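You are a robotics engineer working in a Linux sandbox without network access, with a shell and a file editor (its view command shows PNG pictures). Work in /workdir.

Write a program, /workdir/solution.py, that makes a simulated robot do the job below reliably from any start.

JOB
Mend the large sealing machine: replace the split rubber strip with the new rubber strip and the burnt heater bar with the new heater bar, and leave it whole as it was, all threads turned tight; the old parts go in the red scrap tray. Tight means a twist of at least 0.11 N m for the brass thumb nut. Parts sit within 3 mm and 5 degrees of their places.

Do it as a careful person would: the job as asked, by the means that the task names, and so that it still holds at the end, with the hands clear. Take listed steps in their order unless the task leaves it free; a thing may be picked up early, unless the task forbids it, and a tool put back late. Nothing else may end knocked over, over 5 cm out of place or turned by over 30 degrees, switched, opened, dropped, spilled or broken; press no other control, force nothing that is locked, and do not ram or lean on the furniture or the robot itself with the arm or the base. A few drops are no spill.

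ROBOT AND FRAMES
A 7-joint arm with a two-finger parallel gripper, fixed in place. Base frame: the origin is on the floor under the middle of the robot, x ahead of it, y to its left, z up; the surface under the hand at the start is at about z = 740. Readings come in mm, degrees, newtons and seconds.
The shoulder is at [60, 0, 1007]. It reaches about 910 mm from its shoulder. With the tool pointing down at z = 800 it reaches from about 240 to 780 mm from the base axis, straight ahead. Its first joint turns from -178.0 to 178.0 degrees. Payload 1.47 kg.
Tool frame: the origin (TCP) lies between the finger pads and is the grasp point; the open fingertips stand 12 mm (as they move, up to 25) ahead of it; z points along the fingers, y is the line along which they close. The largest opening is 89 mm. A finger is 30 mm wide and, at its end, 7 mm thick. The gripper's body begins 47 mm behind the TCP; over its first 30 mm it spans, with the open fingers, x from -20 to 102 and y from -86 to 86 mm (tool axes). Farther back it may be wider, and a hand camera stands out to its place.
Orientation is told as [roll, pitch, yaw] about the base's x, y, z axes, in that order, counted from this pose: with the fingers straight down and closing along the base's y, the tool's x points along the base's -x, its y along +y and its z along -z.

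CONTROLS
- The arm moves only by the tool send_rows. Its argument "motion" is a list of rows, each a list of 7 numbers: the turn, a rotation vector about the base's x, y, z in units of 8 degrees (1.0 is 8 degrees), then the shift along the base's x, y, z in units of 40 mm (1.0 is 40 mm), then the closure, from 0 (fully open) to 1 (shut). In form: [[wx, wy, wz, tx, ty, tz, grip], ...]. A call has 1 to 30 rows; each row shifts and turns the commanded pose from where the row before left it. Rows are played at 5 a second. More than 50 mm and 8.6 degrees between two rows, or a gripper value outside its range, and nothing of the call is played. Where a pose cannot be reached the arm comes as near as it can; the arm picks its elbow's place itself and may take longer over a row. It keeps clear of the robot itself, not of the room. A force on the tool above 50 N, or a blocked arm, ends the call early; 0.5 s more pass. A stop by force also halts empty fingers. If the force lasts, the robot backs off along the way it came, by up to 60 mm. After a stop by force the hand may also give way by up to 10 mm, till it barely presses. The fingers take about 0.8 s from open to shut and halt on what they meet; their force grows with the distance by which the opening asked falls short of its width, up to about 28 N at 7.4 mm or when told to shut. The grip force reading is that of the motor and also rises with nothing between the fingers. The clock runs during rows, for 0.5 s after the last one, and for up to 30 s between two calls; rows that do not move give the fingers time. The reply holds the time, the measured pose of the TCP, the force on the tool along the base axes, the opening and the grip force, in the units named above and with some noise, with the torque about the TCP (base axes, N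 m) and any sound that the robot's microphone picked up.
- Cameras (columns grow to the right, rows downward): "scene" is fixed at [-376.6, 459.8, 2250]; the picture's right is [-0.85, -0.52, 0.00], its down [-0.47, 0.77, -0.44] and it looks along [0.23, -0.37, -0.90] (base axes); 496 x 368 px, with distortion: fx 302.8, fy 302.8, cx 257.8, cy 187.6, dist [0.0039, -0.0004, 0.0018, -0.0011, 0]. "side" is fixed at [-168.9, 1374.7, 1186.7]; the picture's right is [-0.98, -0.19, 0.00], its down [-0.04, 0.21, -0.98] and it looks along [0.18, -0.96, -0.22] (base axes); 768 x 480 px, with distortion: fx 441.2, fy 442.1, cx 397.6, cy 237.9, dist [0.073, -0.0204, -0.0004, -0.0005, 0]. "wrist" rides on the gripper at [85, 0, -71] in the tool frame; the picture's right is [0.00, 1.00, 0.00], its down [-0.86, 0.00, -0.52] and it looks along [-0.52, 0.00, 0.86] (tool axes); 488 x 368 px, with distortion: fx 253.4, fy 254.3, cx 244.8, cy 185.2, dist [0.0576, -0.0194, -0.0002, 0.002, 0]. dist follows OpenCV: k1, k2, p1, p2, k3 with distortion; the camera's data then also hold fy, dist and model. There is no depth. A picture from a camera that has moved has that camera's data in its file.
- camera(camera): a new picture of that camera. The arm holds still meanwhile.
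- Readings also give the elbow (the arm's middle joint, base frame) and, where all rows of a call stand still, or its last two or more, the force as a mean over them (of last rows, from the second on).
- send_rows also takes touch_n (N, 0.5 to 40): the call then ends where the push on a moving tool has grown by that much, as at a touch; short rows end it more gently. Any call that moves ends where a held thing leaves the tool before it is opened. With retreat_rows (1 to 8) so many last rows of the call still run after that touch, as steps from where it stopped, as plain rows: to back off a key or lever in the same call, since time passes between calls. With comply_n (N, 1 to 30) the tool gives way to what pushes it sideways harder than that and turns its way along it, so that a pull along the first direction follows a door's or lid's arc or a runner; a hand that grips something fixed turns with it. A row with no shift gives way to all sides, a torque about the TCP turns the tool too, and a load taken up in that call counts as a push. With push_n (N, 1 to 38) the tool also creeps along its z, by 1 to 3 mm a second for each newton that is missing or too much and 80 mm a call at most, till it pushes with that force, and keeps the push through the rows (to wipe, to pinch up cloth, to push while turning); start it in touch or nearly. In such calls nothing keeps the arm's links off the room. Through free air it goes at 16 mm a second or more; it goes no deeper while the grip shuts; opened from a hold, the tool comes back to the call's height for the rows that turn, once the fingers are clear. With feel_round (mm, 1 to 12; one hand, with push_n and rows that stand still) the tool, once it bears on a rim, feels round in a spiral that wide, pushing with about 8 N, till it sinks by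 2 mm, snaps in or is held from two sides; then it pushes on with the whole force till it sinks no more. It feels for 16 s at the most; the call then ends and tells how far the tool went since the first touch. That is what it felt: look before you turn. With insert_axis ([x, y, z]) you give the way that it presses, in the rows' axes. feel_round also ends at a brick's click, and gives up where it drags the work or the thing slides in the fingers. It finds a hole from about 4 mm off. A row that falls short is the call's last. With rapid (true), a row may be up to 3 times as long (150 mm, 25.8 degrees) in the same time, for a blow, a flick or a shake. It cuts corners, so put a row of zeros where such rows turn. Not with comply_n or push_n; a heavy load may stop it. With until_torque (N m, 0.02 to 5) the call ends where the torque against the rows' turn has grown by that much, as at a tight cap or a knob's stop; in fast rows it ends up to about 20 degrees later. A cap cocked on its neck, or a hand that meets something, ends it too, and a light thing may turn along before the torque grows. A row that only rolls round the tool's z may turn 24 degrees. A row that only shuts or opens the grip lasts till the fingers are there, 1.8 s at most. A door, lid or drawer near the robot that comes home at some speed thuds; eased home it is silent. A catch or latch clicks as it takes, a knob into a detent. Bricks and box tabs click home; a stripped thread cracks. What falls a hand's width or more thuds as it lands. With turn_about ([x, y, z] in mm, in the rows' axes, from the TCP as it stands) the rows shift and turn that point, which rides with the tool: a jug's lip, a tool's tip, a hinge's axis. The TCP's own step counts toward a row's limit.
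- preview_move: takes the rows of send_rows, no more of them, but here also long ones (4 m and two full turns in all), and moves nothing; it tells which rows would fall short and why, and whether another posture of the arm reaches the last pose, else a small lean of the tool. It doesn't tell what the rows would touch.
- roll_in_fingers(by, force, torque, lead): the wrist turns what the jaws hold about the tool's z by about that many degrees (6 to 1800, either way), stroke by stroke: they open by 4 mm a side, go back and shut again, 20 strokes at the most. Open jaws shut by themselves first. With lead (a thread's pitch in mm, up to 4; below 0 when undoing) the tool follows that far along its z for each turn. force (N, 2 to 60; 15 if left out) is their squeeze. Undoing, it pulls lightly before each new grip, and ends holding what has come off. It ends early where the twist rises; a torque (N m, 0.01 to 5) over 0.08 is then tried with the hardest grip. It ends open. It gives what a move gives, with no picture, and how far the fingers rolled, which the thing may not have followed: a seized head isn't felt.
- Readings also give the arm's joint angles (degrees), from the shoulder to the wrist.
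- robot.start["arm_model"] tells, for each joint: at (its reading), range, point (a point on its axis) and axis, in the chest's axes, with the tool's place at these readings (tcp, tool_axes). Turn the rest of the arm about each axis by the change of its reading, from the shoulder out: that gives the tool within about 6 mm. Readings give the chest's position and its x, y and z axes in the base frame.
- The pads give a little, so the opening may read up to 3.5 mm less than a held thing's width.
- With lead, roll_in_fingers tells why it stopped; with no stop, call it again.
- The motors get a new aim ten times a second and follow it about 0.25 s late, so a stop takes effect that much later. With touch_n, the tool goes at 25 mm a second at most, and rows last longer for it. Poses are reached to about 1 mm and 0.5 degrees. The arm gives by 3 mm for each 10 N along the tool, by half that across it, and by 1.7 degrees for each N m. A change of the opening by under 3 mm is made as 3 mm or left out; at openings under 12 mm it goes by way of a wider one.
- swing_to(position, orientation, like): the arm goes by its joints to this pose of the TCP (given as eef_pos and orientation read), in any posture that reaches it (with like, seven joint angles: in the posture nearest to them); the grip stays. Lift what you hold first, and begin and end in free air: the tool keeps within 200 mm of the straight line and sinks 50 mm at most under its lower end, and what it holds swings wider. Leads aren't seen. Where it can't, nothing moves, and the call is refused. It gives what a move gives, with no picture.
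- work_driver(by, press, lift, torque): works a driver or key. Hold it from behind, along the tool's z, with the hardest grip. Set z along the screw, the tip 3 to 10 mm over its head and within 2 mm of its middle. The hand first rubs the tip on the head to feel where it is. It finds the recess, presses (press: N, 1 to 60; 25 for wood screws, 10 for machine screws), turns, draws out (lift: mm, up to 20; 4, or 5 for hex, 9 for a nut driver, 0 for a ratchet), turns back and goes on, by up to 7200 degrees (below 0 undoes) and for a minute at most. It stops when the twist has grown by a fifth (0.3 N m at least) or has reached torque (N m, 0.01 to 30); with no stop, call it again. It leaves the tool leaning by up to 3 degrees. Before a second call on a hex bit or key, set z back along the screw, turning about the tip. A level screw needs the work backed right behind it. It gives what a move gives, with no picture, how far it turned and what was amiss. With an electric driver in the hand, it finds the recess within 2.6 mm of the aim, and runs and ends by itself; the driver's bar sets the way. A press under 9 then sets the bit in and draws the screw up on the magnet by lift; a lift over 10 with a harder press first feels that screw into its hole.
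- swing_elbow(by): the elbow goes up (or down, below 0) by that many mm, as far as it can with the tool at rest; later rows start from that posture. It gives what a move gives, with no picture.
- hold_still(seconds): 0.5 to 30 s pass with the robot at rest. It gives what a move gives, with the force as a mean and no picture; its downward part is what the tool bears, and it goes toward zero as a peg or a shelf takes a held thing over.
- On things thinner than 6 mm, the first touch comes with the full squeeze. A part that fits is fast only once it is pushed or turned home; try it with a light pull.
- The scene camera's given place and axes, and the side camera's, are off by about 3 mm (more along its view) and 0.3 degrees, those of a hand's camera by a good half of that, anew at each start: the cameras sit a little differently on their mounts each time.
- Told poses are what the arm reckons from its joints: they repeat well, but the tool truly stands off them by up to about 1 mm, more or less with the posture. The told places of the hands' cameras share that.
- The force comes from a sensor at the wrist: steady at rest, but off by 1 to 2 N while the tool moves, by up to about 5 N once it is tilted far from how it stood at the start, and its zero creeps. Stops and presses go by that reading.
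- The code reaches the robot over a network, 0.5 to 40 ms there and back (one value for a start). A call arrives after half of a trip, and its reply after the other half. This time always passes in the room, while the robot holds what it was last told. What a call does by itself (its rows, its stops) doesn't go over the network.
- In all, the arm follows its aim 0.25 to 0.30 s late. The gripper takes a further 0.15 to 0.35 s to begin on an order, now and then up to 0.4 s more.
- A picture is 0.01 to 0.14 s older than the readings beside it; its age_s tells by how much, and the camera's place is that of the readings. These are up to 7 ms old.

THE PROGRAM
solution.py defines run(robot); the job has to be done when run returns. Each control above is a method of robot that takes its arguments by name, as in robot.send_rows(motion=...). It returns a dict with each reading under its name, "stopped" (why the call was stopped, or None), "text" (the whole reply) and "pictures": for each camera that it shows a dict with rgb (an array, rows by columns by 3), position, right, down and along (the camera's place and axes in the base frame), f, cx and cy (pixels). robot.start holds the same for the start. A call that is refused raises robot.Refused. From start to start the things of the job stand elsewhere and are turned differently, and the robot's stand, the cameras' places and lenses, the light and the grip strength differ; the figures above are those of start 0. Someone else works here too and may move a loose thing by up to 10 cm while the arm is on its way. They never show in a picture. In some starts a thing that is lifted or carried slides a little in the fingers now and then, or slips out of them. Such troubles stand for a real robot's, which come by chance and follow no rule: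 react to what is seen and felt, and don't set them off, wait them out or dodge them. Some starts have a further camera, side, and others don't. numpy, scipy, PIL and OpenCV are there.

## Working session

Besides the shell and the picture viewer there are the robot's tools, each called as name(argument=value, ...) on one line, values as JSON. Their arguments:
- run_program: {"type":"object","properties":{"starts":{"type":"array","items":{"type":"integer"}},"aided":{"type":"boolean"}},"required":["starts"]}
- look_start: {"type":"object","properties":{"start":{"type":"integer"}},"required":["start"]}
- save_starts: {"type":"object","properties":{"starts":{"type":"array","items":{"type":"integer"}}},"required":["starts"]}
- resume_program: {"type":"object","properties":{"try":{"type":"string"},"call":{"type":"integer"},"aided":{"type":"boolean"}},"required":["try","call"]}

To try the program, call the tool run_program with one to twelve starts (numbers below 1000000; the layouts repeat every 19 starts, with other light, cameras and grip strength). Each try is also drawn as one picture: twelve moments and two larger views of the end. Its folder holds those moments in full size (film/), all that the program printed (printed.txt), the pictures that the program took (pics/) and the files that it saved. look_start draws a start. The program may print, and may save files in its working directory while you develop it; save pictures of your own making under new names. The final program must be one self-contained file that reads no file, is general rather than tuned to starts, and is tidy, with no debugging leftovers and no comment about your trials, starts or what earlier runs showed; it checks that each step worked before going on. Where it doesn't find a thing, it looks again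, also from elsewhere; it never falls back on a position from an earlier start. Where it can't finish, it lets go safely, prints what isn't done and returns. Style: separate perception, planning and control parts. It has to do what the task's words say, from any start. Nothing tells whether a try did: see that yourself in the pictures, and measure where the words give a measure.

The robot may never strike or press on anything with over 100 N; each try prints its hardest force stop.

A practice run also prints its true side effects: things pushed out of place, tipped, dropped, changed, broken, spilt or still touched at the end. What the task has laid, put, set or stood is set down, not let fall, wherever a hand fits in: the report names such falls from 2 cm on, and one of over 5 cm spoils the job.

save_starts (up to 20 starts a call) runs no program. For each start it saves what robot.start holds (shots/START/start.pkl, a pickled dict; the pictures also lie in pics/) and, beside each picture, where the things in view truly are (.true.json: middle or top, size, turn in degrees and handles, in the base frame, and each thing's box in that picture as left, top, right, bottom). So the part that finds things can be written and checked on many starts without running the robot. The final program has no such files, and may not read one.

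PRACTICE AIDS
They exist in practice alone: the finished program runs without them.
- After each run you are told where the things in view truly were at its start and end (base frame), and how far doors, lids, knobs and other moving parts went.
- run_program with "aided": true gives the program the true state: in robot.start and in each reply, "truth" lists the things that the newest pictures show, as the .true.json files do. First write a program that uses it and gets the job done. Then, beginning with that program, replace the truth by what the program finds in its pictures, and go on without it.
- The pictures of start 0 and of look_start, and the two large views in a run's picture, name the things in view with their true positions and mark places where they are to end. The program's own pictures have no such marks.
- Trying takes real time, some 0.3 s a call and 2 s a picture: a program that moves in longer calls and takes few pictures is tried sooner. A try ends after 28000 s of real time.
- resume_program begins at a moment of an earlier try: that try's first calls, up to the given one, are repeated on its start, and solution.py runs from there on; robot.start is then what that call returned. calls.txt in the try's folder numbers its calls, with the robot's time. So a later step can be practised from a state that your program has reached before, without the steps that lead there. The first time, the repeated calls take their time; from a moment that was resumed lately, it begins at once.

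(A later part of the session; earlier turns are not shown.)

View /workdir/dev/a.png

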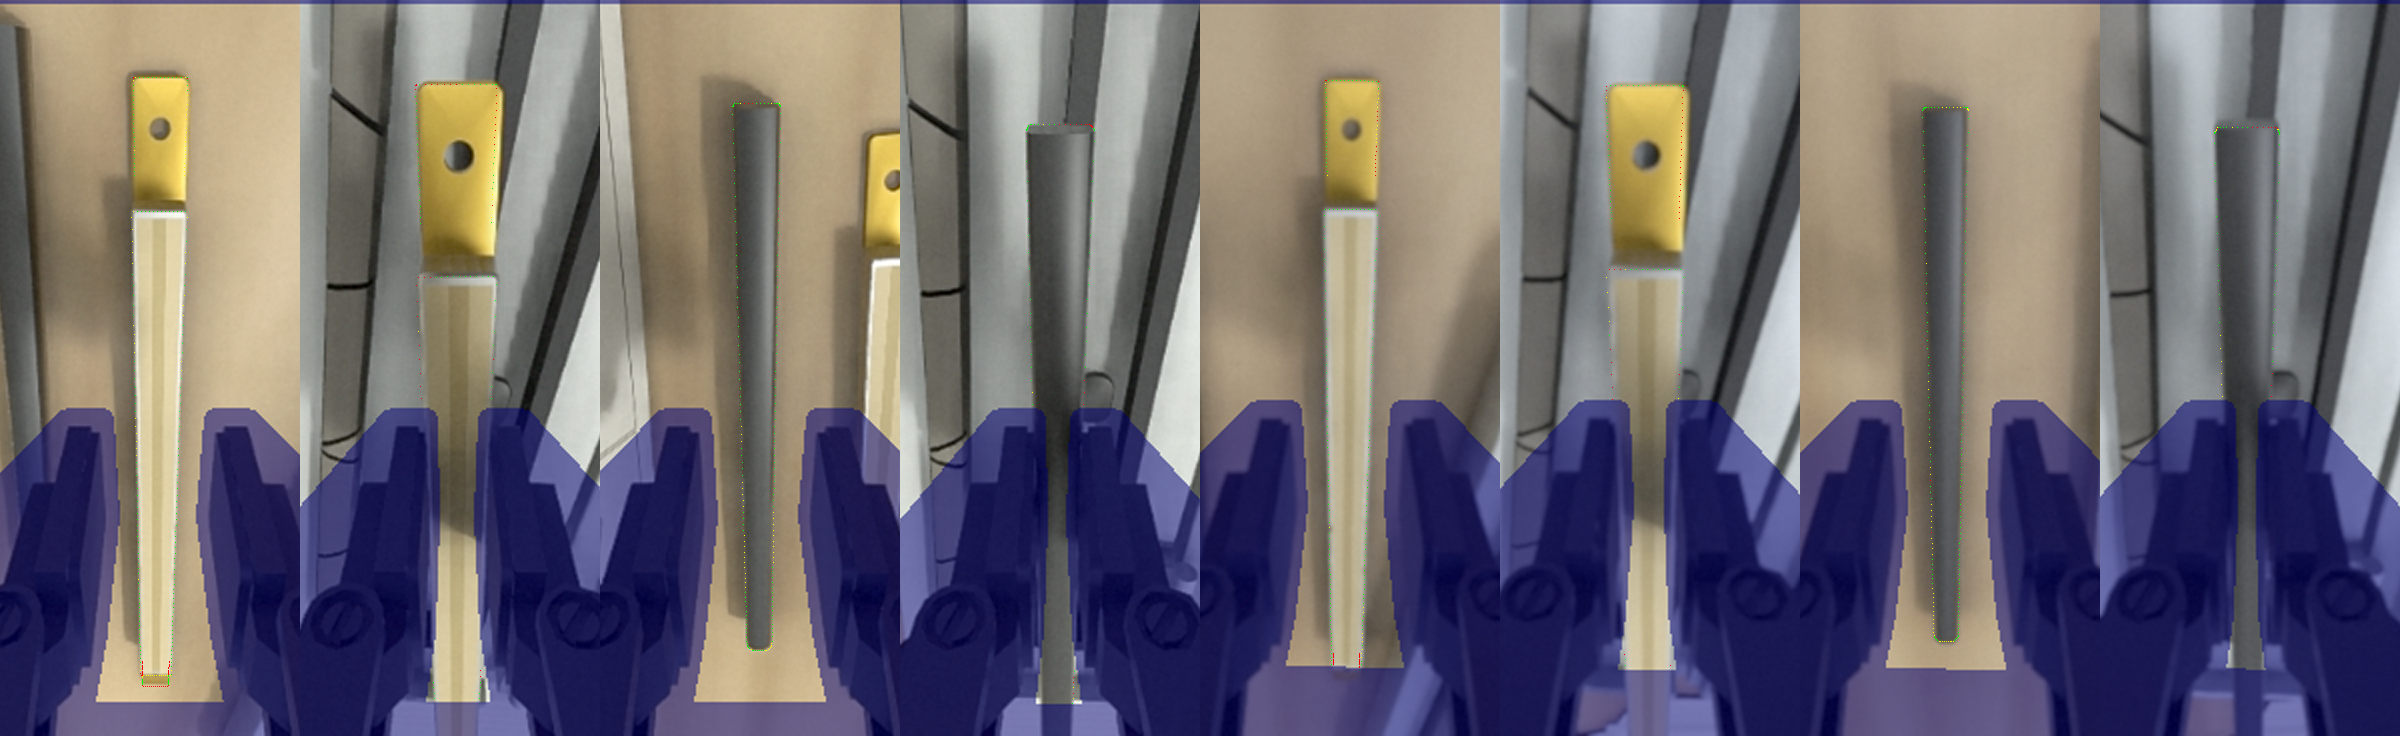

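```bash
cd /workdir && ls -la . src dev && cat src/a_head.py src/b_things.py
```

```text
.:
total 36
drwxr-xr-x  8 agent agent 4096 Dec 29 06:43 .
drwxr-xr-x 22 root  root  4096 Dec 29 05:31 ..
drwxr-xr-x  3 agent agent 4096 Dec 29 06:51 dev
drwxr-xr-x  2 agent agent 4096 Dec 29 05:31 pics
drwxr-xr-x 31 agent agent 4096 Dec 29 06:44 runs
drwxr-xr-x 21 agent agent 4096 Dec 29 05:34 shots
-rw-r--r--  1 agent agent 3987 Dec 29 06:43 solution.py
drwxr-xr-x  3 agent agent 4096 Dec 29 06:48 src
drwxr-xr-x  3 agent agent 4096 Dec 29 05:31 start0

dev:
total 23704
drwxr-xr-x 3 agent agent     4096 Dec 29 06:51 .
drwxr-xr-x 8 agent agent     4096 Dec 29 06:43 ..
-rw-r--r-- 1 agent agent     1151 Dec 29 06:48 P.py
drwxr-xr-x 2 agent agent     4096 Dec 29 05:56 __pycache__
-rw-r--r-- 1 agent agent  2208340 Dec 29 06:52 a.png
-rw-r--r-- 1 agent agent   591136 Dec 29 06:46 b.png
-rw-r--r-- 1 agent agent     2782 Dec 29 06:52 cal.pkl
-rw-r--r-- 1 agent agent     1699 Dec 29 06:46 col.py
-rw-r--r-- 1 agent agent      598 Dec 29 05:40 crop.py
-rw-r--r-- 1 agent agent      836 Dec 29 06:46 ds.py
-rw-r--r-- 1 agent agent     4465 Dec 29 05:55 lib0.py
-rw-r--r-- 1 agent agent  5962136 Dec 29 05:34 m_scene.png
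-rw-r--r-- 1 agent agent 10391461 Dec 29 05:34 m_side.png
-rw-r--r-- 1 agent agent  5039414 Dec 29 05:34 m_wrist.png
-rw-r--r-- 1 agent agent      534 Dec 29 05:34 mont.py
-rw-r--r-- 1 agent agent      691 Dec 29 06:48 t1.py
-rw-r--r-- 1 agent agent     1418 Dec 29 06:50 t2.py
-rw-r--r-- 1 agent agent     2995 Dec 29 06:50 t3.py
-rw-r--r-- 1 agent agent     2448 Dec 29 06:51 t4.py
-rw-r--r-- 1 agent agent      596 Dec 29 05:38 tile.py
-rw-r--r-- 1 agent agent      714 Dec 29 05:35 tr.py

src:
total 44
drwxr-xr-x 3 agent agent  4096 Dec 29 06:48 .
drwxr-xr-x 8 agent agent  4096 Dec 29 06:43 ..
drwxr-xr-x 2 agent agent  4096 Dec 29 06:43 __pycache__
-rw-r--r-- 1 agent agent  1400 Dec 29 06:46 a_head.py
-rw-r--r-- 1 agent agent  6349 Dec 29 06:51 b_things.py
-rw-r--r-- 1 agent agent 12553 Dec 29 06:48 c_perception.py
-rw-r--r-- 1 agent agent  2347 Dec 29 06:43 ctl0.py
"""Mends the large sealing machine: a new rubber strip, a new heater bar, the old ones scrapped.

All lengths are in mm and all angles in degrees, in the base frame unless told otherwise.
"""
from dataclasses import dataclass, replace

import cv2
import numpy as np
from scipy.spatial.transform import Rotation

# ---------------------------------------------------------------- geometry

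UP = np.array([0.0, 0.0, 1.0])
STILL = np.zeros(3)
SHOULDER = np.array([60.0, 0.0, 0.0])
TABLE = 740.0
FULL_OPENING = 88.8
FINGER_HALF_WIDTH = 15.0


def unit(yaw):
    return np.array([np.cos(np.radians(yaw)), np.sin(np.radians(yaw)), 0.0])


def at(point, z):
    return np.array([point[0], point[1], z], float)


def heading(vector):
    return np.degrees(np.arctan2(vector[1], vector[0]))


def azimuth(point):
    return heading(point - SHOULDER)


def span(a, b):
    """Horizontal distance."""
    return np.hypot(a[0] - b[0], a[1] - b[1])


def wrap(angle, period=360.0):
    return (angle + period / 2) % period - period / 2


def turn(vector):
    return Rotation.from_rotvec(vector, degrees=True).as_matrix()


def tool_axes(yaw, lean=STILL):
    return turn(lean) @ turn(UP * yaw) @ np.diag([-1.0, 1.0, -1.0])


def tip_length(opening):
    """How far the fingertips stand ahead of the TCP."""
    return np.interp(opening, [0, 12, 20, 30, 40, 60, 88.8], [24.2, 24.9, 25.2, 24.8, 24.1, 21.0, 12.2])


@dataclass(frozen=True)
class Pose:
    """A thing's frame: u along its length, v across it, w up when it stands as it should."""

    origin: np.ndarray
    axes: np.ndarray

    @staticmethod
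    def flat(origin, yaw, roll=0.0):
        return Pose(np.array(origin, float), turn(UP * yaw) @ turn([roll, 0.0, 0.0]))

    @property
    def yaw(self):
        return heading(self.axes[:, 0])

    def point(self, u, v=0.0, w=0.0):
        return self.origin + self.axes @ np.array([u, v, w])

    def place(self, points):
        return points @ self.axes.T + self.origin

    def local(self, points):
        return (points - self.origin) @ self.axes

    def moved(self, change):
        """Shifted by change[:3] and turned by change[3:], both in its own axes."""
        return Pose(self.point(*change[:3]), self.axes @ turn(change[3:]))

    def within(self, frame):
        return Pose(frame.local(self.origin), frame.axes.T @ self.axes)

    def carried(self, frame):
        return Pose(frame.place(self.origin), frame.axes @ self.axes)


# ---------------------------------------------------------------- the things

# The machine's frame lies on its underside, midway between the studs; v points to the lid.
DECK = 24.0
RING_V = (42.0, 118.0)
RING_SIZE, RING_POCKET = (219.7, 30.0, 10.0), (220.6, 30.5)
GROOVE_V, GROOVE_FLOOR = 160.0, 20.0
RECESS_SIZE, RECESS_FLOOR = (267.0, 15.0), 21.0
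STUD_U, STUD_TOP = 122.0, 36.0
MACHINE_BOX = (-153.0, 153.0, -23.0, 183.0)

# The loose parts' frames lie at their middles, the tray's on its underside.
STRIP_SIZE = (210.0, 11.0, 14.0)
CROWN_RADIUS, FOOT_RADIUS = 3.3, 1.2
BAR_SIZE = (266.0, 14.0, 13.0)
BAR_BODY, TAB_WIDTH, TAB_HEIGHT, HOLE_RADIUS = 210.0, 13.0, 3.0, 2.35
NUT_RADIUS, NUT_HEIGHT, NUT_PITCH = 10.3, 18.0, 0.7
TRAY_SIZE, TRAY_FLOOR = (310.0, 110.0, 22.0), 4.0


@dataclass(frozen=True)
class Outline:
    """A convex solid whose silhouette shows as a fall of one tone from inside to outside."""

    corners: np.ndarray
    tone: str
    sign: float = 1.0
    where: object = None


@dataclass(frozen=True)
class Shape:
    """How a thing is known: by its outlines, and from afar by patches of colour at one height."""

    outlines: tuple
    patches: tuple = ()
    height: float = 0.0
    symmetry: float = 180.0


def block(u, v, w):
    return np.array([[a, b, c] for a in u for b in v for c in w], float)


def rectangle(size, v, w):
    return block((-size[0] / 2, size[0] / 2), (v - size[1] / 2, v + size[1] / 2), (w,))


def nut_outline(u, top):
    """The knurled head, without the collar under it."""
    corners = np.array([[u, 0, w] + NUT_RADIUS * unit(a) for a in range(0, 360, 10) for w in (top - 10, top)])
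    return Outline(corners, "yellow", 1, lambda p: p[:, 2] > top - 8)


def both_ends(colour, u0, u1, v0, v1):
    return (colour, u0, u1, v0, v1), (colour, -u1, -u0, v0, v1)


def both_sides(colour, u0, u1, v0, v1):
    return (colour, u0, u1, v0, v1), (colour, u0, u1, -v1, -v0)


def machine_shape(nuts=(), bare=()):
    """The machine with nuts on some ends (+1, -1) and the recess in plain view at others."""
    outlines = [Outline(np.vstack([rectangle(RING_SIZE, v, DECK + RING_SIZE[2]), rectangle(RING_POCKET, v, DECK)]),
                        "light", -1, lambda p, v=v: (abs(p[:, 0]) < 95) | (abs(p[:, 1] - v) < 7))
                for v in RING_V]
    outlines += [nut_outline(end * STUD_U, DECK + NUT_HEIGHT) for end in nuts]
    outlines += [Outline(rectangle(RECESS_SIZE, 0, DECK), "blue", -1, lambda p, end=end: p[:, 0] * end > 114)
                 for end in bare]
    patches = (("dark", -100, 100, 27, 57), ("dark", -100, 100, 103, 133), ("white", -60, 60, 62, 74),
               ("white", -100, 100, 139, 150), *both_ends("white", 118, 143, 25, 65),
               *both_ends("white", 118, 143, 100, 175), *both_ends("not white", 112, 132, -6, 6))
    return Shape(tuple(outlines), patches, DECK + 4, 360.0)


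def strip_shape(colour):
    length, width, height = STRIP_SIZE
    profile = [(side * (width / 2 - r + r * np.cos(a)), top * (height / 2 - r + r * np.sin(a)))
               for top, r in ((1, CROWN_RADIUS), (-1, FOOT_RADIUS)) for side in (1, -1)
               for a in np.linspace(0, np.pi / 2, 5)]
    corners = np.array([[u, v, w] for u in (-length / 2, length / 2) for v, w in profile])
    patches = (*both_ends(colour, 0, 60, -3, 3), *both_ends(colour, 60, 102, -3, 3),
               *both_sides("not " + colour, -95, 95, 13, 19), *both_ends("not " + colour, 112, 126, -4, 4),
               *both_ends("not brass", 110, 130, -4, 4))
    if colour == "dark":
        return Shape((Outline(corners, "light", -1),), patches)
    return Shape((Outline(corners, "warm", -1),), patches)


def bar_shape(colour):
    length, width, height = BAR_SIZE
    floor, half = -height / 2, BAR_BODY / 2
    outlines = [Outline(rectangle((BAR_BODY, width), 0, -floor), *(("light", -1) if colour == "dark" else ("blue", 1)))]
    for end in (1, -1):
        outlines.append(Outline(block((end * half, end * length / 2), (-TAB_WIDTH / 2, TAB_WIDTH / 2),
                                      (floor, floor + TAB_HEIGHT)), "yellow", 1, lambda p: abs(p[:, 0]) > half + 6))
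    patches = (*both_ends("brass", 112, 131, -4, 4), *both_ends(colour, 0, 98, -4, 4),
               *both_ends("not brass", 0, 95, -4, 4), *both_ends("not brass", 140, 150, -4, 4),
               ("not brass", 110, 134, 13, 19), ("not brass", -134, -110, -19, -13))
    return Shape(tuple(outlines), patches)


def tray_shape():
    length, width, height = TRAY_SIZE
    outline = Outline(rectangle(TRAY_SIZE, 0, height), "red", 1,
                      lambda p: (abs(p[:, 0]) < length / 2 - 18) | (abs(p[:, 1]) < width / 2 - 18))
    patches = (*both_ends("red", 0, 110, -50, 50), *both_ends("red", 110, 150, -45, 45),
               *both_sides("not red", -140, 140, 62, 72), *both_ends("not red", 162, 172, -45, 45))
    return Shape((outline,), patches, height / 2)


def nut_shape():
    patches = (("brass", -6, 6, -6, 6), *both_ends("not brass", 19, 25, -10, 10),
               *both_sides("not brass", -10, 10, 19, 25))
    return Shape((nut_outline(0, NUT_HEIGHT / 2),), patches, 4.0, 3.0)


NEW_STRIP, OLD_STRIP = strip_shape("dark"), strip_shape("grey")
NEW_BAR, OLD_BAR = bar_shape("not dark"), bar_shape("dark")
TRAY, NUT = tray_shape(), nut_shape()
```

```bash
cd /workdir && cat src/c_perception.py src/ctl0.py && cat solution.py
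```

```text
# ---------------------------------------------------------------- perception

WOOD_CHROMA = (0.16, 0.33)
MOUNT_DOUBT = np.array([2.0, 2.0, 2.5, 0.2, 0.2, 0.2])
MAP_CELL = 2.0


def ramp(x, low, high):
    return np.clip((x - low) / (high - low), 0.0, 1.0)


def sample(image, pixels):
    """Bilinear reading of an image at a two-dimensional array of pixel positions."""
    return cv2.remap(image, pixels.astype(np.float32), None, cv2.INTER_LINEAR, borderMode=cv2.BORDER_REPLICATE)


class View:
    """A wrist picture in tones relative to the table's wood, with its camera and the fingers masked.

    mount is the correction of the camera's told pose; all views share it.
    """

    def __init__(self, picture, tool, opening, mount):
        self.picture, self.tool, self.mount = picture, tool, mount
        self.told = Pose(np.array(picture["position"], float),
                         np.column_stack([picture[k] for k in ("right", "down", "along")]))
        self.rgb = picture["rgb"].astype(np.float32)
        self.clear = np.zeros(self.rgb.shape[:2], np.uint8)
        self.clear[2:-2, 2:-2] = 1
        tip = tip_length(opening)
        for side in (1, -1):
            inner = opening / 2 - 0.5
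            pad = block((-16, 16), (side * inner, side * (inner + 8.5)), (tip + 0.5, tip - 30))
            link = block((-19, 19), (side * (inner + 3), side * (inner + 24)), (tip - 42, tip - 60))
            self.hide(tool.place(np.vstack([pad, link])))
        self.hide(tool.place(block((-20, 20), (-90, 90), (tip - 62, tip - 70))))
        self.tones = self.measure_tones()

    @property
    def camera(self):
        return self.told.moved(self.mount)

    def project(self, points, camera=None):
        """Pixel positions; points far off the optical axis land outside the picture."""
        p = (camera or self.camera).local(points)
        x, y = (np.clip(p[..., i] / np.maximum(p[..., 2], 1.0), -1.5, 1.5) for i in (0, 1))
        k1, k2, p1, p2, k3 = self.picture.get("dist", np.zeros(5))
        r2 = x * x + y * y
        radial = 1 + r2 * (k1 + r2 * (k2 + r2 * k3))
        x, y = (x * radial + 2 * p1 * x * y + p2 * (r2 + 2 * x * x),
                y * radial + 2 * p2 * x * y + p1 * (r2 + 2 * y * y))
        f = self.picture["f"]
        return np.stack([x * f + self.picture["cx"], y * self.picture.get("fy", f) + self.picture["cy"]], -1)

    def hide(self, corners):
        """Masks a convex solid that stands in front of the scene."""
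        pixels = self.project(corners).round().astype(np.int32)
        hull = cv2.convexHull(pixels)
        cv2.fillConvexPoly(self.clear, hull, 0)
        cv2.polylines(self.clear, [hull], True, 0, 7)

    def shows(self, pixels):
        rows, columns = self.clear.shape
        x, y = np.moveaxis(pixels.round().astype(int), -1, 0)
        return self.clear[np.clip(y, 0, rows - 1), np.clip(x, 0, columns - 1)] > 0

    def measure_tones(self):
        log = np.log(cv2.GaussianBlur(self.rgb, (0, 0), 0.6) + 4)
        light, red, yellow = log.mean(2), log[..., 0] - log[..., 1], log[..., 1] - log[..., 2]
        usable = (self.clear > 0) & (light > np.log(50))
        wood, level = np.array(WOOD_CHROMA), np.median(light[self.clear > 0])
        for reach in (0.14, 0.1, 0.07, 0.05):
            alike = usable & (np.hypot(red - wood[0], yellow - wood[1]) < reach)
            if alike.mean() > 0.02:
                wood, level = np.array([np.median(red[alike]), np.median(yellow[alike])]), np.median(light[alike])
        light, red, yellow = (np.float32(t) for t in (light - level, red - wood[0], yellow - wood[1]))
        return {"light": light, "red": red, "yellow": yellow, "warm": red + yellow,
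                "blue": light - (red + 2 * yellow) / 3}

    def colours(self):
        """How far each pixel belongs to each class of colour, from 0 to 1."""
        light, red, yellow = (self.tones[k] for k in ("light", "red", "yellow"))
        neutral = ramp(-red - yellow, 0.12, 0.28)
        return {"dark": ramp(-light, 0.25, 0.6),
                "white": neutral * ramp(light, -0.2, 0.15),
                "grey": ramp(0.1 - red - yellow, 0.2, 0.35) * ramp(-light, -0.15, 0.05),
                "red": ramp(red, 0.25, 0.45) * ramp(-yellow, -0.1, 0.05),
                "brass": ramp(yellow, 0.18, 0.45) * ramp(-red, -0.28, -0.18)}


def search(shape, views, z, centre, radius, allowed=None):
    """Rough poses of a shape whose frame lies at height z, the likeliest first, from its colour patches."""
    names = sorted({patch[0].split()[-1] for patch in shape.patches})
    margin = int(max(max(map(abs, patch[1:])) for patch in shape.patches) / MAP_CELL) + 1
    inner = int(radius / MAP_CELL)
    half = inner + int(1.3 * margin) + 1
    steps = np.arange(-half, half + 1) * MAP_CELL
    x, y = np.meshgrid(steps + centre[0], steps + centre[1])
    ground = np.stack([x, y, np.full_like(x, z + shape.height)], -1)
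    sums, weights = np.zeros(x.shape + (len(names),), np.float32), np.zeros(x.shape, np.float32)
    for view in views:
        pixels = view.project(ground)
        rays = view.camera.origin - ground
        weight = np.float32(view.shows(pixels) * (rays[..., 2] / np.linalg.norm(rays, axis=-1)) ** 6)
        colours = view.colours()
        sums += np.stack([sample(colours[name], pixels) for name in names], -1) * weight[..., None]
        weights += weight
    layers = [np.where(weights > 1e-3, sums[..., i] / (weights + 1e-9), 0.3).astype(np.float32)
              for i in range(len(names))]

    window = np.arange(half - inner, half + inner + 1)
    du, dv = np.meshgrid(steps[window], steps[window])
    found = []
    for yaw in np.arange(0.0, shape.symmetry, 3.0):
        spin = cv2.getRotationMatrix2D((half, half), yaw, 1.0)
        tables = {name: cv2.integral(cv2.warpAffine(layer, spin, layer.shape), sdepth=cv2.CV_32F)
                  for name, layer in zip(names, layers)}
        score = np.float32(np.hypot(du, dv) <= radius)
        for colour, *bounds in shape.patches:
            u0, u1, v0, v1 = (int(round(b / MAP_CELL)) + extra for b, extra in zip(bounds, (0, 1, 0, 1)))
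            left, right, top, bottom = (slice(window[0] + k, window[-1] + k + 1) for k in (u0, u1, v0, v1))
            table = tables[colour.split()[-1]]
            share = (table[bottom, right] - table[top, right] - table[bottom, left] + table[top, left])
            share /= (u1 - u0) * (v1 - v0)
            score *= np.clip(1 - share if colour.startswith("not") else share, 0.02, 1.0)
        for _ in range(4):
            row, column = np.unravel_index(score.argmax(), score.shape)
            origin = at(centre, z) + du[row, column] * unit(yaw) + dv[row, column] * unit(yaw + 90)
            found.append((score[row, column], Pose.flat(origin, yaw)))
            score[max(row - 8, 0):row + 9, max(column - 20, 0):column + 21] = 0

    best = []
    for score, pose in sorted(found, key=lambda item: -item[0]):
        if (score > 0.004 and len(best) < 4 and (allowed is None or allowed(pose))
                and all(span(pose.origin, other.origin) > 20 for _, other in best)):
            best.append((score, pose))
    return best


@dataclass
class Edges:
    """Points of an outline, in the thing's frame, and where one view shows them."""

    view: View
    points: np.ndarray
    normals: np.ndarray
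    targets: np.ndarray
    found: np.ndarray
    across: np.ndarray

    def misses(self, pose, camera=None):
        return ((self.targets - self.view.project(pose.place(self.points), camera)) * self.normals).sum(1)


def silhouette(outline, pose, eye):
    """Points along an outline's silhouette, seen from above, and its anticlockwise direction there."""
    rays = pose.place(outline.corners) - eye
    flat = rays[:, :2] / np.maximum(-rays[:, 2:], 1.0)
    ring = outline.corners[cv2.convexHull(np.float32(flat * 1000), returnPoints=False)[:, 0]]
    points, directions = [], []
    for a, b in zip(ring, np.roll(ring, -1, 0)):
        length = np.linalg.norm(b - a)
        count = int(np.ceil(length / (1.0 if length < 40 else 3.0)))
        points += [a + (b - a) * (i + 0.5) / count for i in range(count)]
        directions += [(b - a) / max(length, 1e-9)] * count
    points, directions = np.array(points), np.array(directions)
    keep = slice(None) if outline.where is None else outline.where(points)
    return points[keep], directions[keep]


def find_edges(view, outline, pose, reach):
    """Looks for the outline's edge within reach pixels of where the pose puts it."""
    points, directions = silhouette(outline, pose, view.camera.origin)
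    pixels = view.project(pose.place(points))
    tangents = view.project(pose.place(points + 0.2 * directions)) - pixels
    tangents /= np.linalg.norm(tangents, axis=1, keepdims=True) + 1e-9
    normals = np.column_stack([-tangents[:, 1], tangents[:, 0]])
    seen = view.shows(pixels + 2 * normals) & view.shows(pixels - 2 * normals)
    if not seen.any():
        return None
    points, directions, pixels, tangents, normals = (a[seen] for a in (points, directions, pixels, tangents, normals))

    def profile(image, centres, offsets):
        spots = centres[:, None] + offsets[None, :, None] * normals[:, None]
        return sum(sample(image, spots + k * tangents[:, None]) for k in (-0.7, 0.0, 0.7)) / 3

    offsets = np.arange(-reach - 1, reach + 1.1, 0.5)
    tone = outline.sign * profile(view.tones[outline.tone], pixels, offsets)
    fall, offsets = tone[:, :-4] - tone[:, 4:], offsets[2:-2]
    fall *= view.shows(pixels[:, None] + offsets[None, :, None] * normals[:, None])
    best = (fall * np.exp(-0.5 * (offsets / reach) ** 2)).argmax(1)
    found = (fall[np.arange(len(best)), best] > 0.08) & (best > 0) & (best < len(offsets) - 1)
    targets = pixels + offsets[best, None] * normals

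    offsets = np.arange(-2.5, 2.6, 0.5)
    colour = profile(view.rgb, targets, offsets)
    step = colour[:, 8] - colour[:, 2]
    slope = np.maximum(((colour[:, 2:] - colour[:, :-2]) * step[:, None]).sum(2), 0.0)
    slope = np.maximum(slope - 0.5 * slope.max(1, keepdims=True), 0.0)
    targets += ((slope * offsets[1:-1]).sum(1) / (slope.sum(1) + 1e-9))[:, None] * normals
    return Edges(view, points, normals, targets, found, abs(directions[:, 0]) < 0.7)


@dataclass
class Fit:
    """A fitted pose, and the shares of the edges along and across the thing that bear it out."""

    pose: Pose
    along: float
    across: float
    error: float
    edges: list

    @property
    def good(self):
        return self.along > 0.5 and self.across > 0.4


def fit(shape, views, guess, doubt, reach=10.0, calibrate=False):
    """Fits a shape's outlines to the views' edges, starting from a guess with the given doubts.

    With calibrate, the views' shared camera correction is fitted as well.
    """
    mount = views[0].mount
    doubt = np.concatenate([doubt, MOUNT_DOUBT if calibrate else np.zeros(6)])
    free = np.flatnonzero(doubt)
    state = np.concatenate([np.zeros(6), mount])
    edges, misses = [], np.zeros(0)

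    def residuals(s):
        pose, cameras = guess.moved(s[:6]), {view: view.told.moved(s[6:]) for view in views}
        return np.concatenate([e.misses(pose, cameras[e.view]) for e in edges])

    for width in np.geomspace(reach, 2.0, 5):
        edges = [find_edges(view, outline, guess.moved(state[:6]), width)
                 for view in views for outline in shape.outlines]
        edges = [e for e in edges if e]
        if not edges:
            return Fit(guess, 0.0, 0.0, np.inf, [])
        found = np.concatenate([e.found for e in edges])
        misses = residuals(state)
        slopes = np.column_stack([(misses - residuals(state + 0.01 * np.eye(12)[i])) / 0.01 for i in free])
        change = np.zeros(len(free))
        for scale in np.geomspace(width, width / 5, 6):
            weights = found / (1 + ((misses - slopes @ change) / scale) ** 2) ** 2
            change = np.linalg.solve(slopes.T @ (slopes * weights[:, None]) + np.diag(doubt[free] ** -2.0),
                                     slopes.T @ (misses * weights) - state[free] / doubt[free] ** 2)
        state[free] += change
        mount[:] = state[6:]
        misses = misses - slopes @ change
    agrees = found & (abs(misses) < 1.0)
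    across = np.concatenate([e.across for e in edges])
    shares = [agrees[part].sum() / max(part.sum(), least) for part, least in ((~across, 10), (across, 6))]
    return Fit(guess.moved(state[:6]), *shares, np.sqrt(np.mean(np.minimum(misses[found], 1.0) ** 2)) if found.any() else np.inf, edges)
import numpy as np
from scipy.spatial.transform import Rotation
UP = np.array([0.0, 0.0, 1.0])
FULL_OPENING=88.8
SHOULDER=np.array([60.,0])
def unit(yaw): return np.array([np.cos(np.radians(yaw)),np.sin(np.radians(yaw)),0.])
def at(p,z): return np.array([p[0],p[1],z],float)
def azimuth(p): return np.degrees(np.arctan2(p[1]-SHOULDER[1],p[0]-SHOULDER[0]))
def reach(p): return np.hypot(p[1]-SHOULDER[1],p[0]-SHOULDER[0])
def turn(v): return Rotation.from_rotvec(v,degrees=True).as_matrix()
def tool_axes(yaw,lean=(0,0,0)): return turn(np.array(lean,float))@turn(UP*yaw)@np.diag([-1.,1,-1])
class Arm:
    def __init__(s,robot):
        s.robot=robot; s.state=robot.start; s.opening=FULL_OPENING
    @property
    def pos(s): return np.array(s.state['eef_pos'],float)
    @property
    def axes(s): return Rotation.from_euler('xyz',s.state['orientation'],degrees=True).as_matrix()@np.diag([-1.,1,-1])
    @property
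    def lean(s):
        z=s.axes[:,2]; a=np.cross(-UP,z); n=np.linalg.norm(a)
        return a*np.degrees(np.arctan2(n,-z[2]))/max(n,1e-9)
    @property
    def yaw(s):
        x=-turn(-s.lean)@s.axes[:,0]; y=np.degrees(np.arctan2(x[1],x[0])); az=azimuth(s.pos)
        return az-(az-y)%360
    def send(s,steps,**k):
        g=float(np.clip(1-s.opening/FULL_OPENING,0,1))
        rows=[[*map(float,np.array(w)/8),*map(float,np.array(d)/40),g] for w,d in steps]
        for i in range(0,len(rows),30):
            s.state=s.robot.send_rows(motion=rows[i:i+30],**k)
            if s.state['stopped']: break
        return s.state
    def move(s,pos,yaw=None,lean=(0,0,0),step=40,rest=1,**k):
        p0,y0,l0=s.pos,s.yaw,s.lean; yaw=y0 if yaw is None else yaw; lean=np.array(lean,float)
        n=max(1,int(np.ceil(max(np.linalg.norm(pos-p0)/step,(abs(yaw-y0)+np.linalg.norm(lean-l0))/8.3))))
        R=[tool_axes(y0+(yaw-y0)*t,l0+(lean-l0)*t) for t in np.linspace(0,1,n+1)]
        steps=[(Rotation.from_matrix(b@a.T).as_rotvec(degrees=True),(pos-p0)/n) for a,b in zip(R,R[1:])]
        return s.send(steps+[(np.zeros(3),np.zeros(3))]*rest,**k)
    def grip(s,w):
        s.opening=w; return s.send([(np.zeros(3),np.zeros(3))]*2)
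    def swing(s,p,yaw):
        az=azimuth(p)
        s.state=s.robot.swing_to(position=[float(x) for x in p],orientation=[0,0,float((yaw+180)%360-180)],like=[float(az),0,0,100,0,80,float(az-yaw-180)])
import sys; sys.path.insert(0,'/workdir/src')
import numpy as np, json, cv2, os
from ctl0 import *
def run(robot):
    a=Arm(robot); log=[]; T={}
    os.makedirs('d',exist_ok=True)
    def upd(r):
        n={}
        for t in r.get('truth',[]):
            if 'yaw' in t: n.setdefault(t['name'],[]).append(t)
        for k,v in n.items():
            if k in T and len(v)==1 and 'centre' in v[0] and len(T[k])==1 and np.linalg.norm(np.subtract(v[0]['centre'],T[k][0]['centre']))>4 and k!=held[0]: print('MOVED',k,T[k][0]['centre'],T[k][0]['yaw'],v[0]['centre'],v[0]['yaw'],a.state['clock'],a.pos,file=f)
            if len(v)>=len(T.get(k,[])): T[k]=v
    f=open('log.txt','w'); held=['']
    def pic(tag):
        r=robot.camera(camera='wrist'); upd(r); p=r['pictures']['wrist']
        nm=f'd/{len(log):02d}_{tag}.png'; cv2.imwrite(nm,p['rgb'][:,:,::-1])
        log.append(dict(file=nm,tag=tag,cam={k:(v.tolist() if hasattr(v,'tolist') else v) for k,v in p.items() if k!='rgb'},width=a.state['width'],pos=a.state['eef_pos'],o=a.state['orientation'],q=a.state['joint angles'],truth=dict(T)))
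        json.dump(log,open('data.json','w'))
    def fit(yaw,p): 
        az=azimuth(p); return az-(az-yaw)%360
    def clamp(p,r=715):
        k=min(1,r/reach(p)); return np.array([60+(p[0]-60)*k,p[1]*k,p[2]])
    upd(robot.start)
    a.move(at(a.pos,1080))
    for i,az in enumerate((75,50,25,0,-20)):
        p=at(np.array([60,0,0])+470*unit(az),1080)
        if i==0: a.swing(p,az-90)
        a.move(p,az-90,rest=2); pic('survey')
    n=sorted([np.array(t['centre']) for t in T['brass thumb nut']],key=lambda p:p[1]); u=n[0]-n[1]; ym=np.degrees(np.arctan2(u[1],u[0])); c=(n[0]+n[1])/2; v=unit(ym+90)
    a.move(at(c+v*60,980),ym,rest=2); pic('mhigh')
    for p,ys in ((n[0],(0,-90,-180)),(n[1],(-180,-90,0))):
        for y in ys: a.move(at(p,850),ym+y,rest=2); pic('nut')
    a.opening=40
    for name,half,off,z in (('new heater bar',133,52,769.5),('new rubber strip',105,30,770)):
        def pose():
            t=T[name][0]; c=np.array(t['centre'])
            opts=[(fit(t['yaw']+k,c),c-unit(t['yaw']+k)*off) for k in (0,180)]
            opts=[o for o in opts if abs(azimuth(o[1])-o[0]-180)<160]
            y,g=min(opts,key=lambda o:reach(o[1])); return c,y,g
        c,y,g=pose()
        a.move(at(a.pos,880))
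        y2=fit(y+180,c)
        if abs(azimuth(c)-y2-180)<165:
            a.move(clamp(at(c+unit(y2)*60,880)),y2,rest=2); pic(name[4:7]+'high'); c,y,g=pose()
            a.move(clamp(at(c+unit(y2)*(half-15),805),705),y2,rest=2); pic(name[4:7]+'end'); a.move(at(a.pos,880))
        a.move(clamp(at(g,880)),y,rest=2); pic(name[4:7]+'high'); c,y,g=pose()
        a.move(clamp(at(c+unit(y)*(half-15),805),705),y,rest=2); pic(name[4:7]+'end'); c,y,g=pose()
        a.opening=26; a.move(clamp(at(g,815)),y,rest=3); pic(name[4:7]+'hover'); c,y,g=pose()
        if reach(g)>722: continue
        a.move(at(g,z),y); a.grip(0); pic(name[4:7]+'held'); held[0]=name
        def st(tag):
            upd(a.state); t=T[name][0]; print(name[4:7],tag,a.state['clock'],np.round((np.array(t['centre'])-a.pos)@a.axes),t['tilt'],a.state['width'],a.state['grip_force'],a.state['stopped'],a.state.get('heard',''),file=f)
        st('grip'); a.move(at(g,z+30),y,step=15); st('lift'); 
        if a.state['width']>5:
            pic(name[4:7]+'held')
            m=np.array(T['large vacuum sealer'][0]['centre'])
            a.move(at(g,820),y); st('lift'); a.move(at(m+v*100,820),y,step=25); st('carry'); pic(name[4:7]+'held'); a.move(at(g,820),y,step=25); st('carry')
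            if a.state['width']>5: a.move(at(g,z+5),y); st('down'); a.move(at(g,z-3),y,step=2,touch_n=2); st('down')
        a.grip(26); a.move(at(a.pos,850)); upd(a.state); held[0]=''; a.opening=40
    t=T['red scrap tray'][0]; c=np.array(t['centre']); a.move(at(a.pos,900)); a.opening=88.8
    a.move(at(c,930),fit(t['yaw'],c),rest=2); pic('tray'); a.move(at(c,900),fit(t['yaw']-90,c),rest=2); pic('tray')
    f.close()
```

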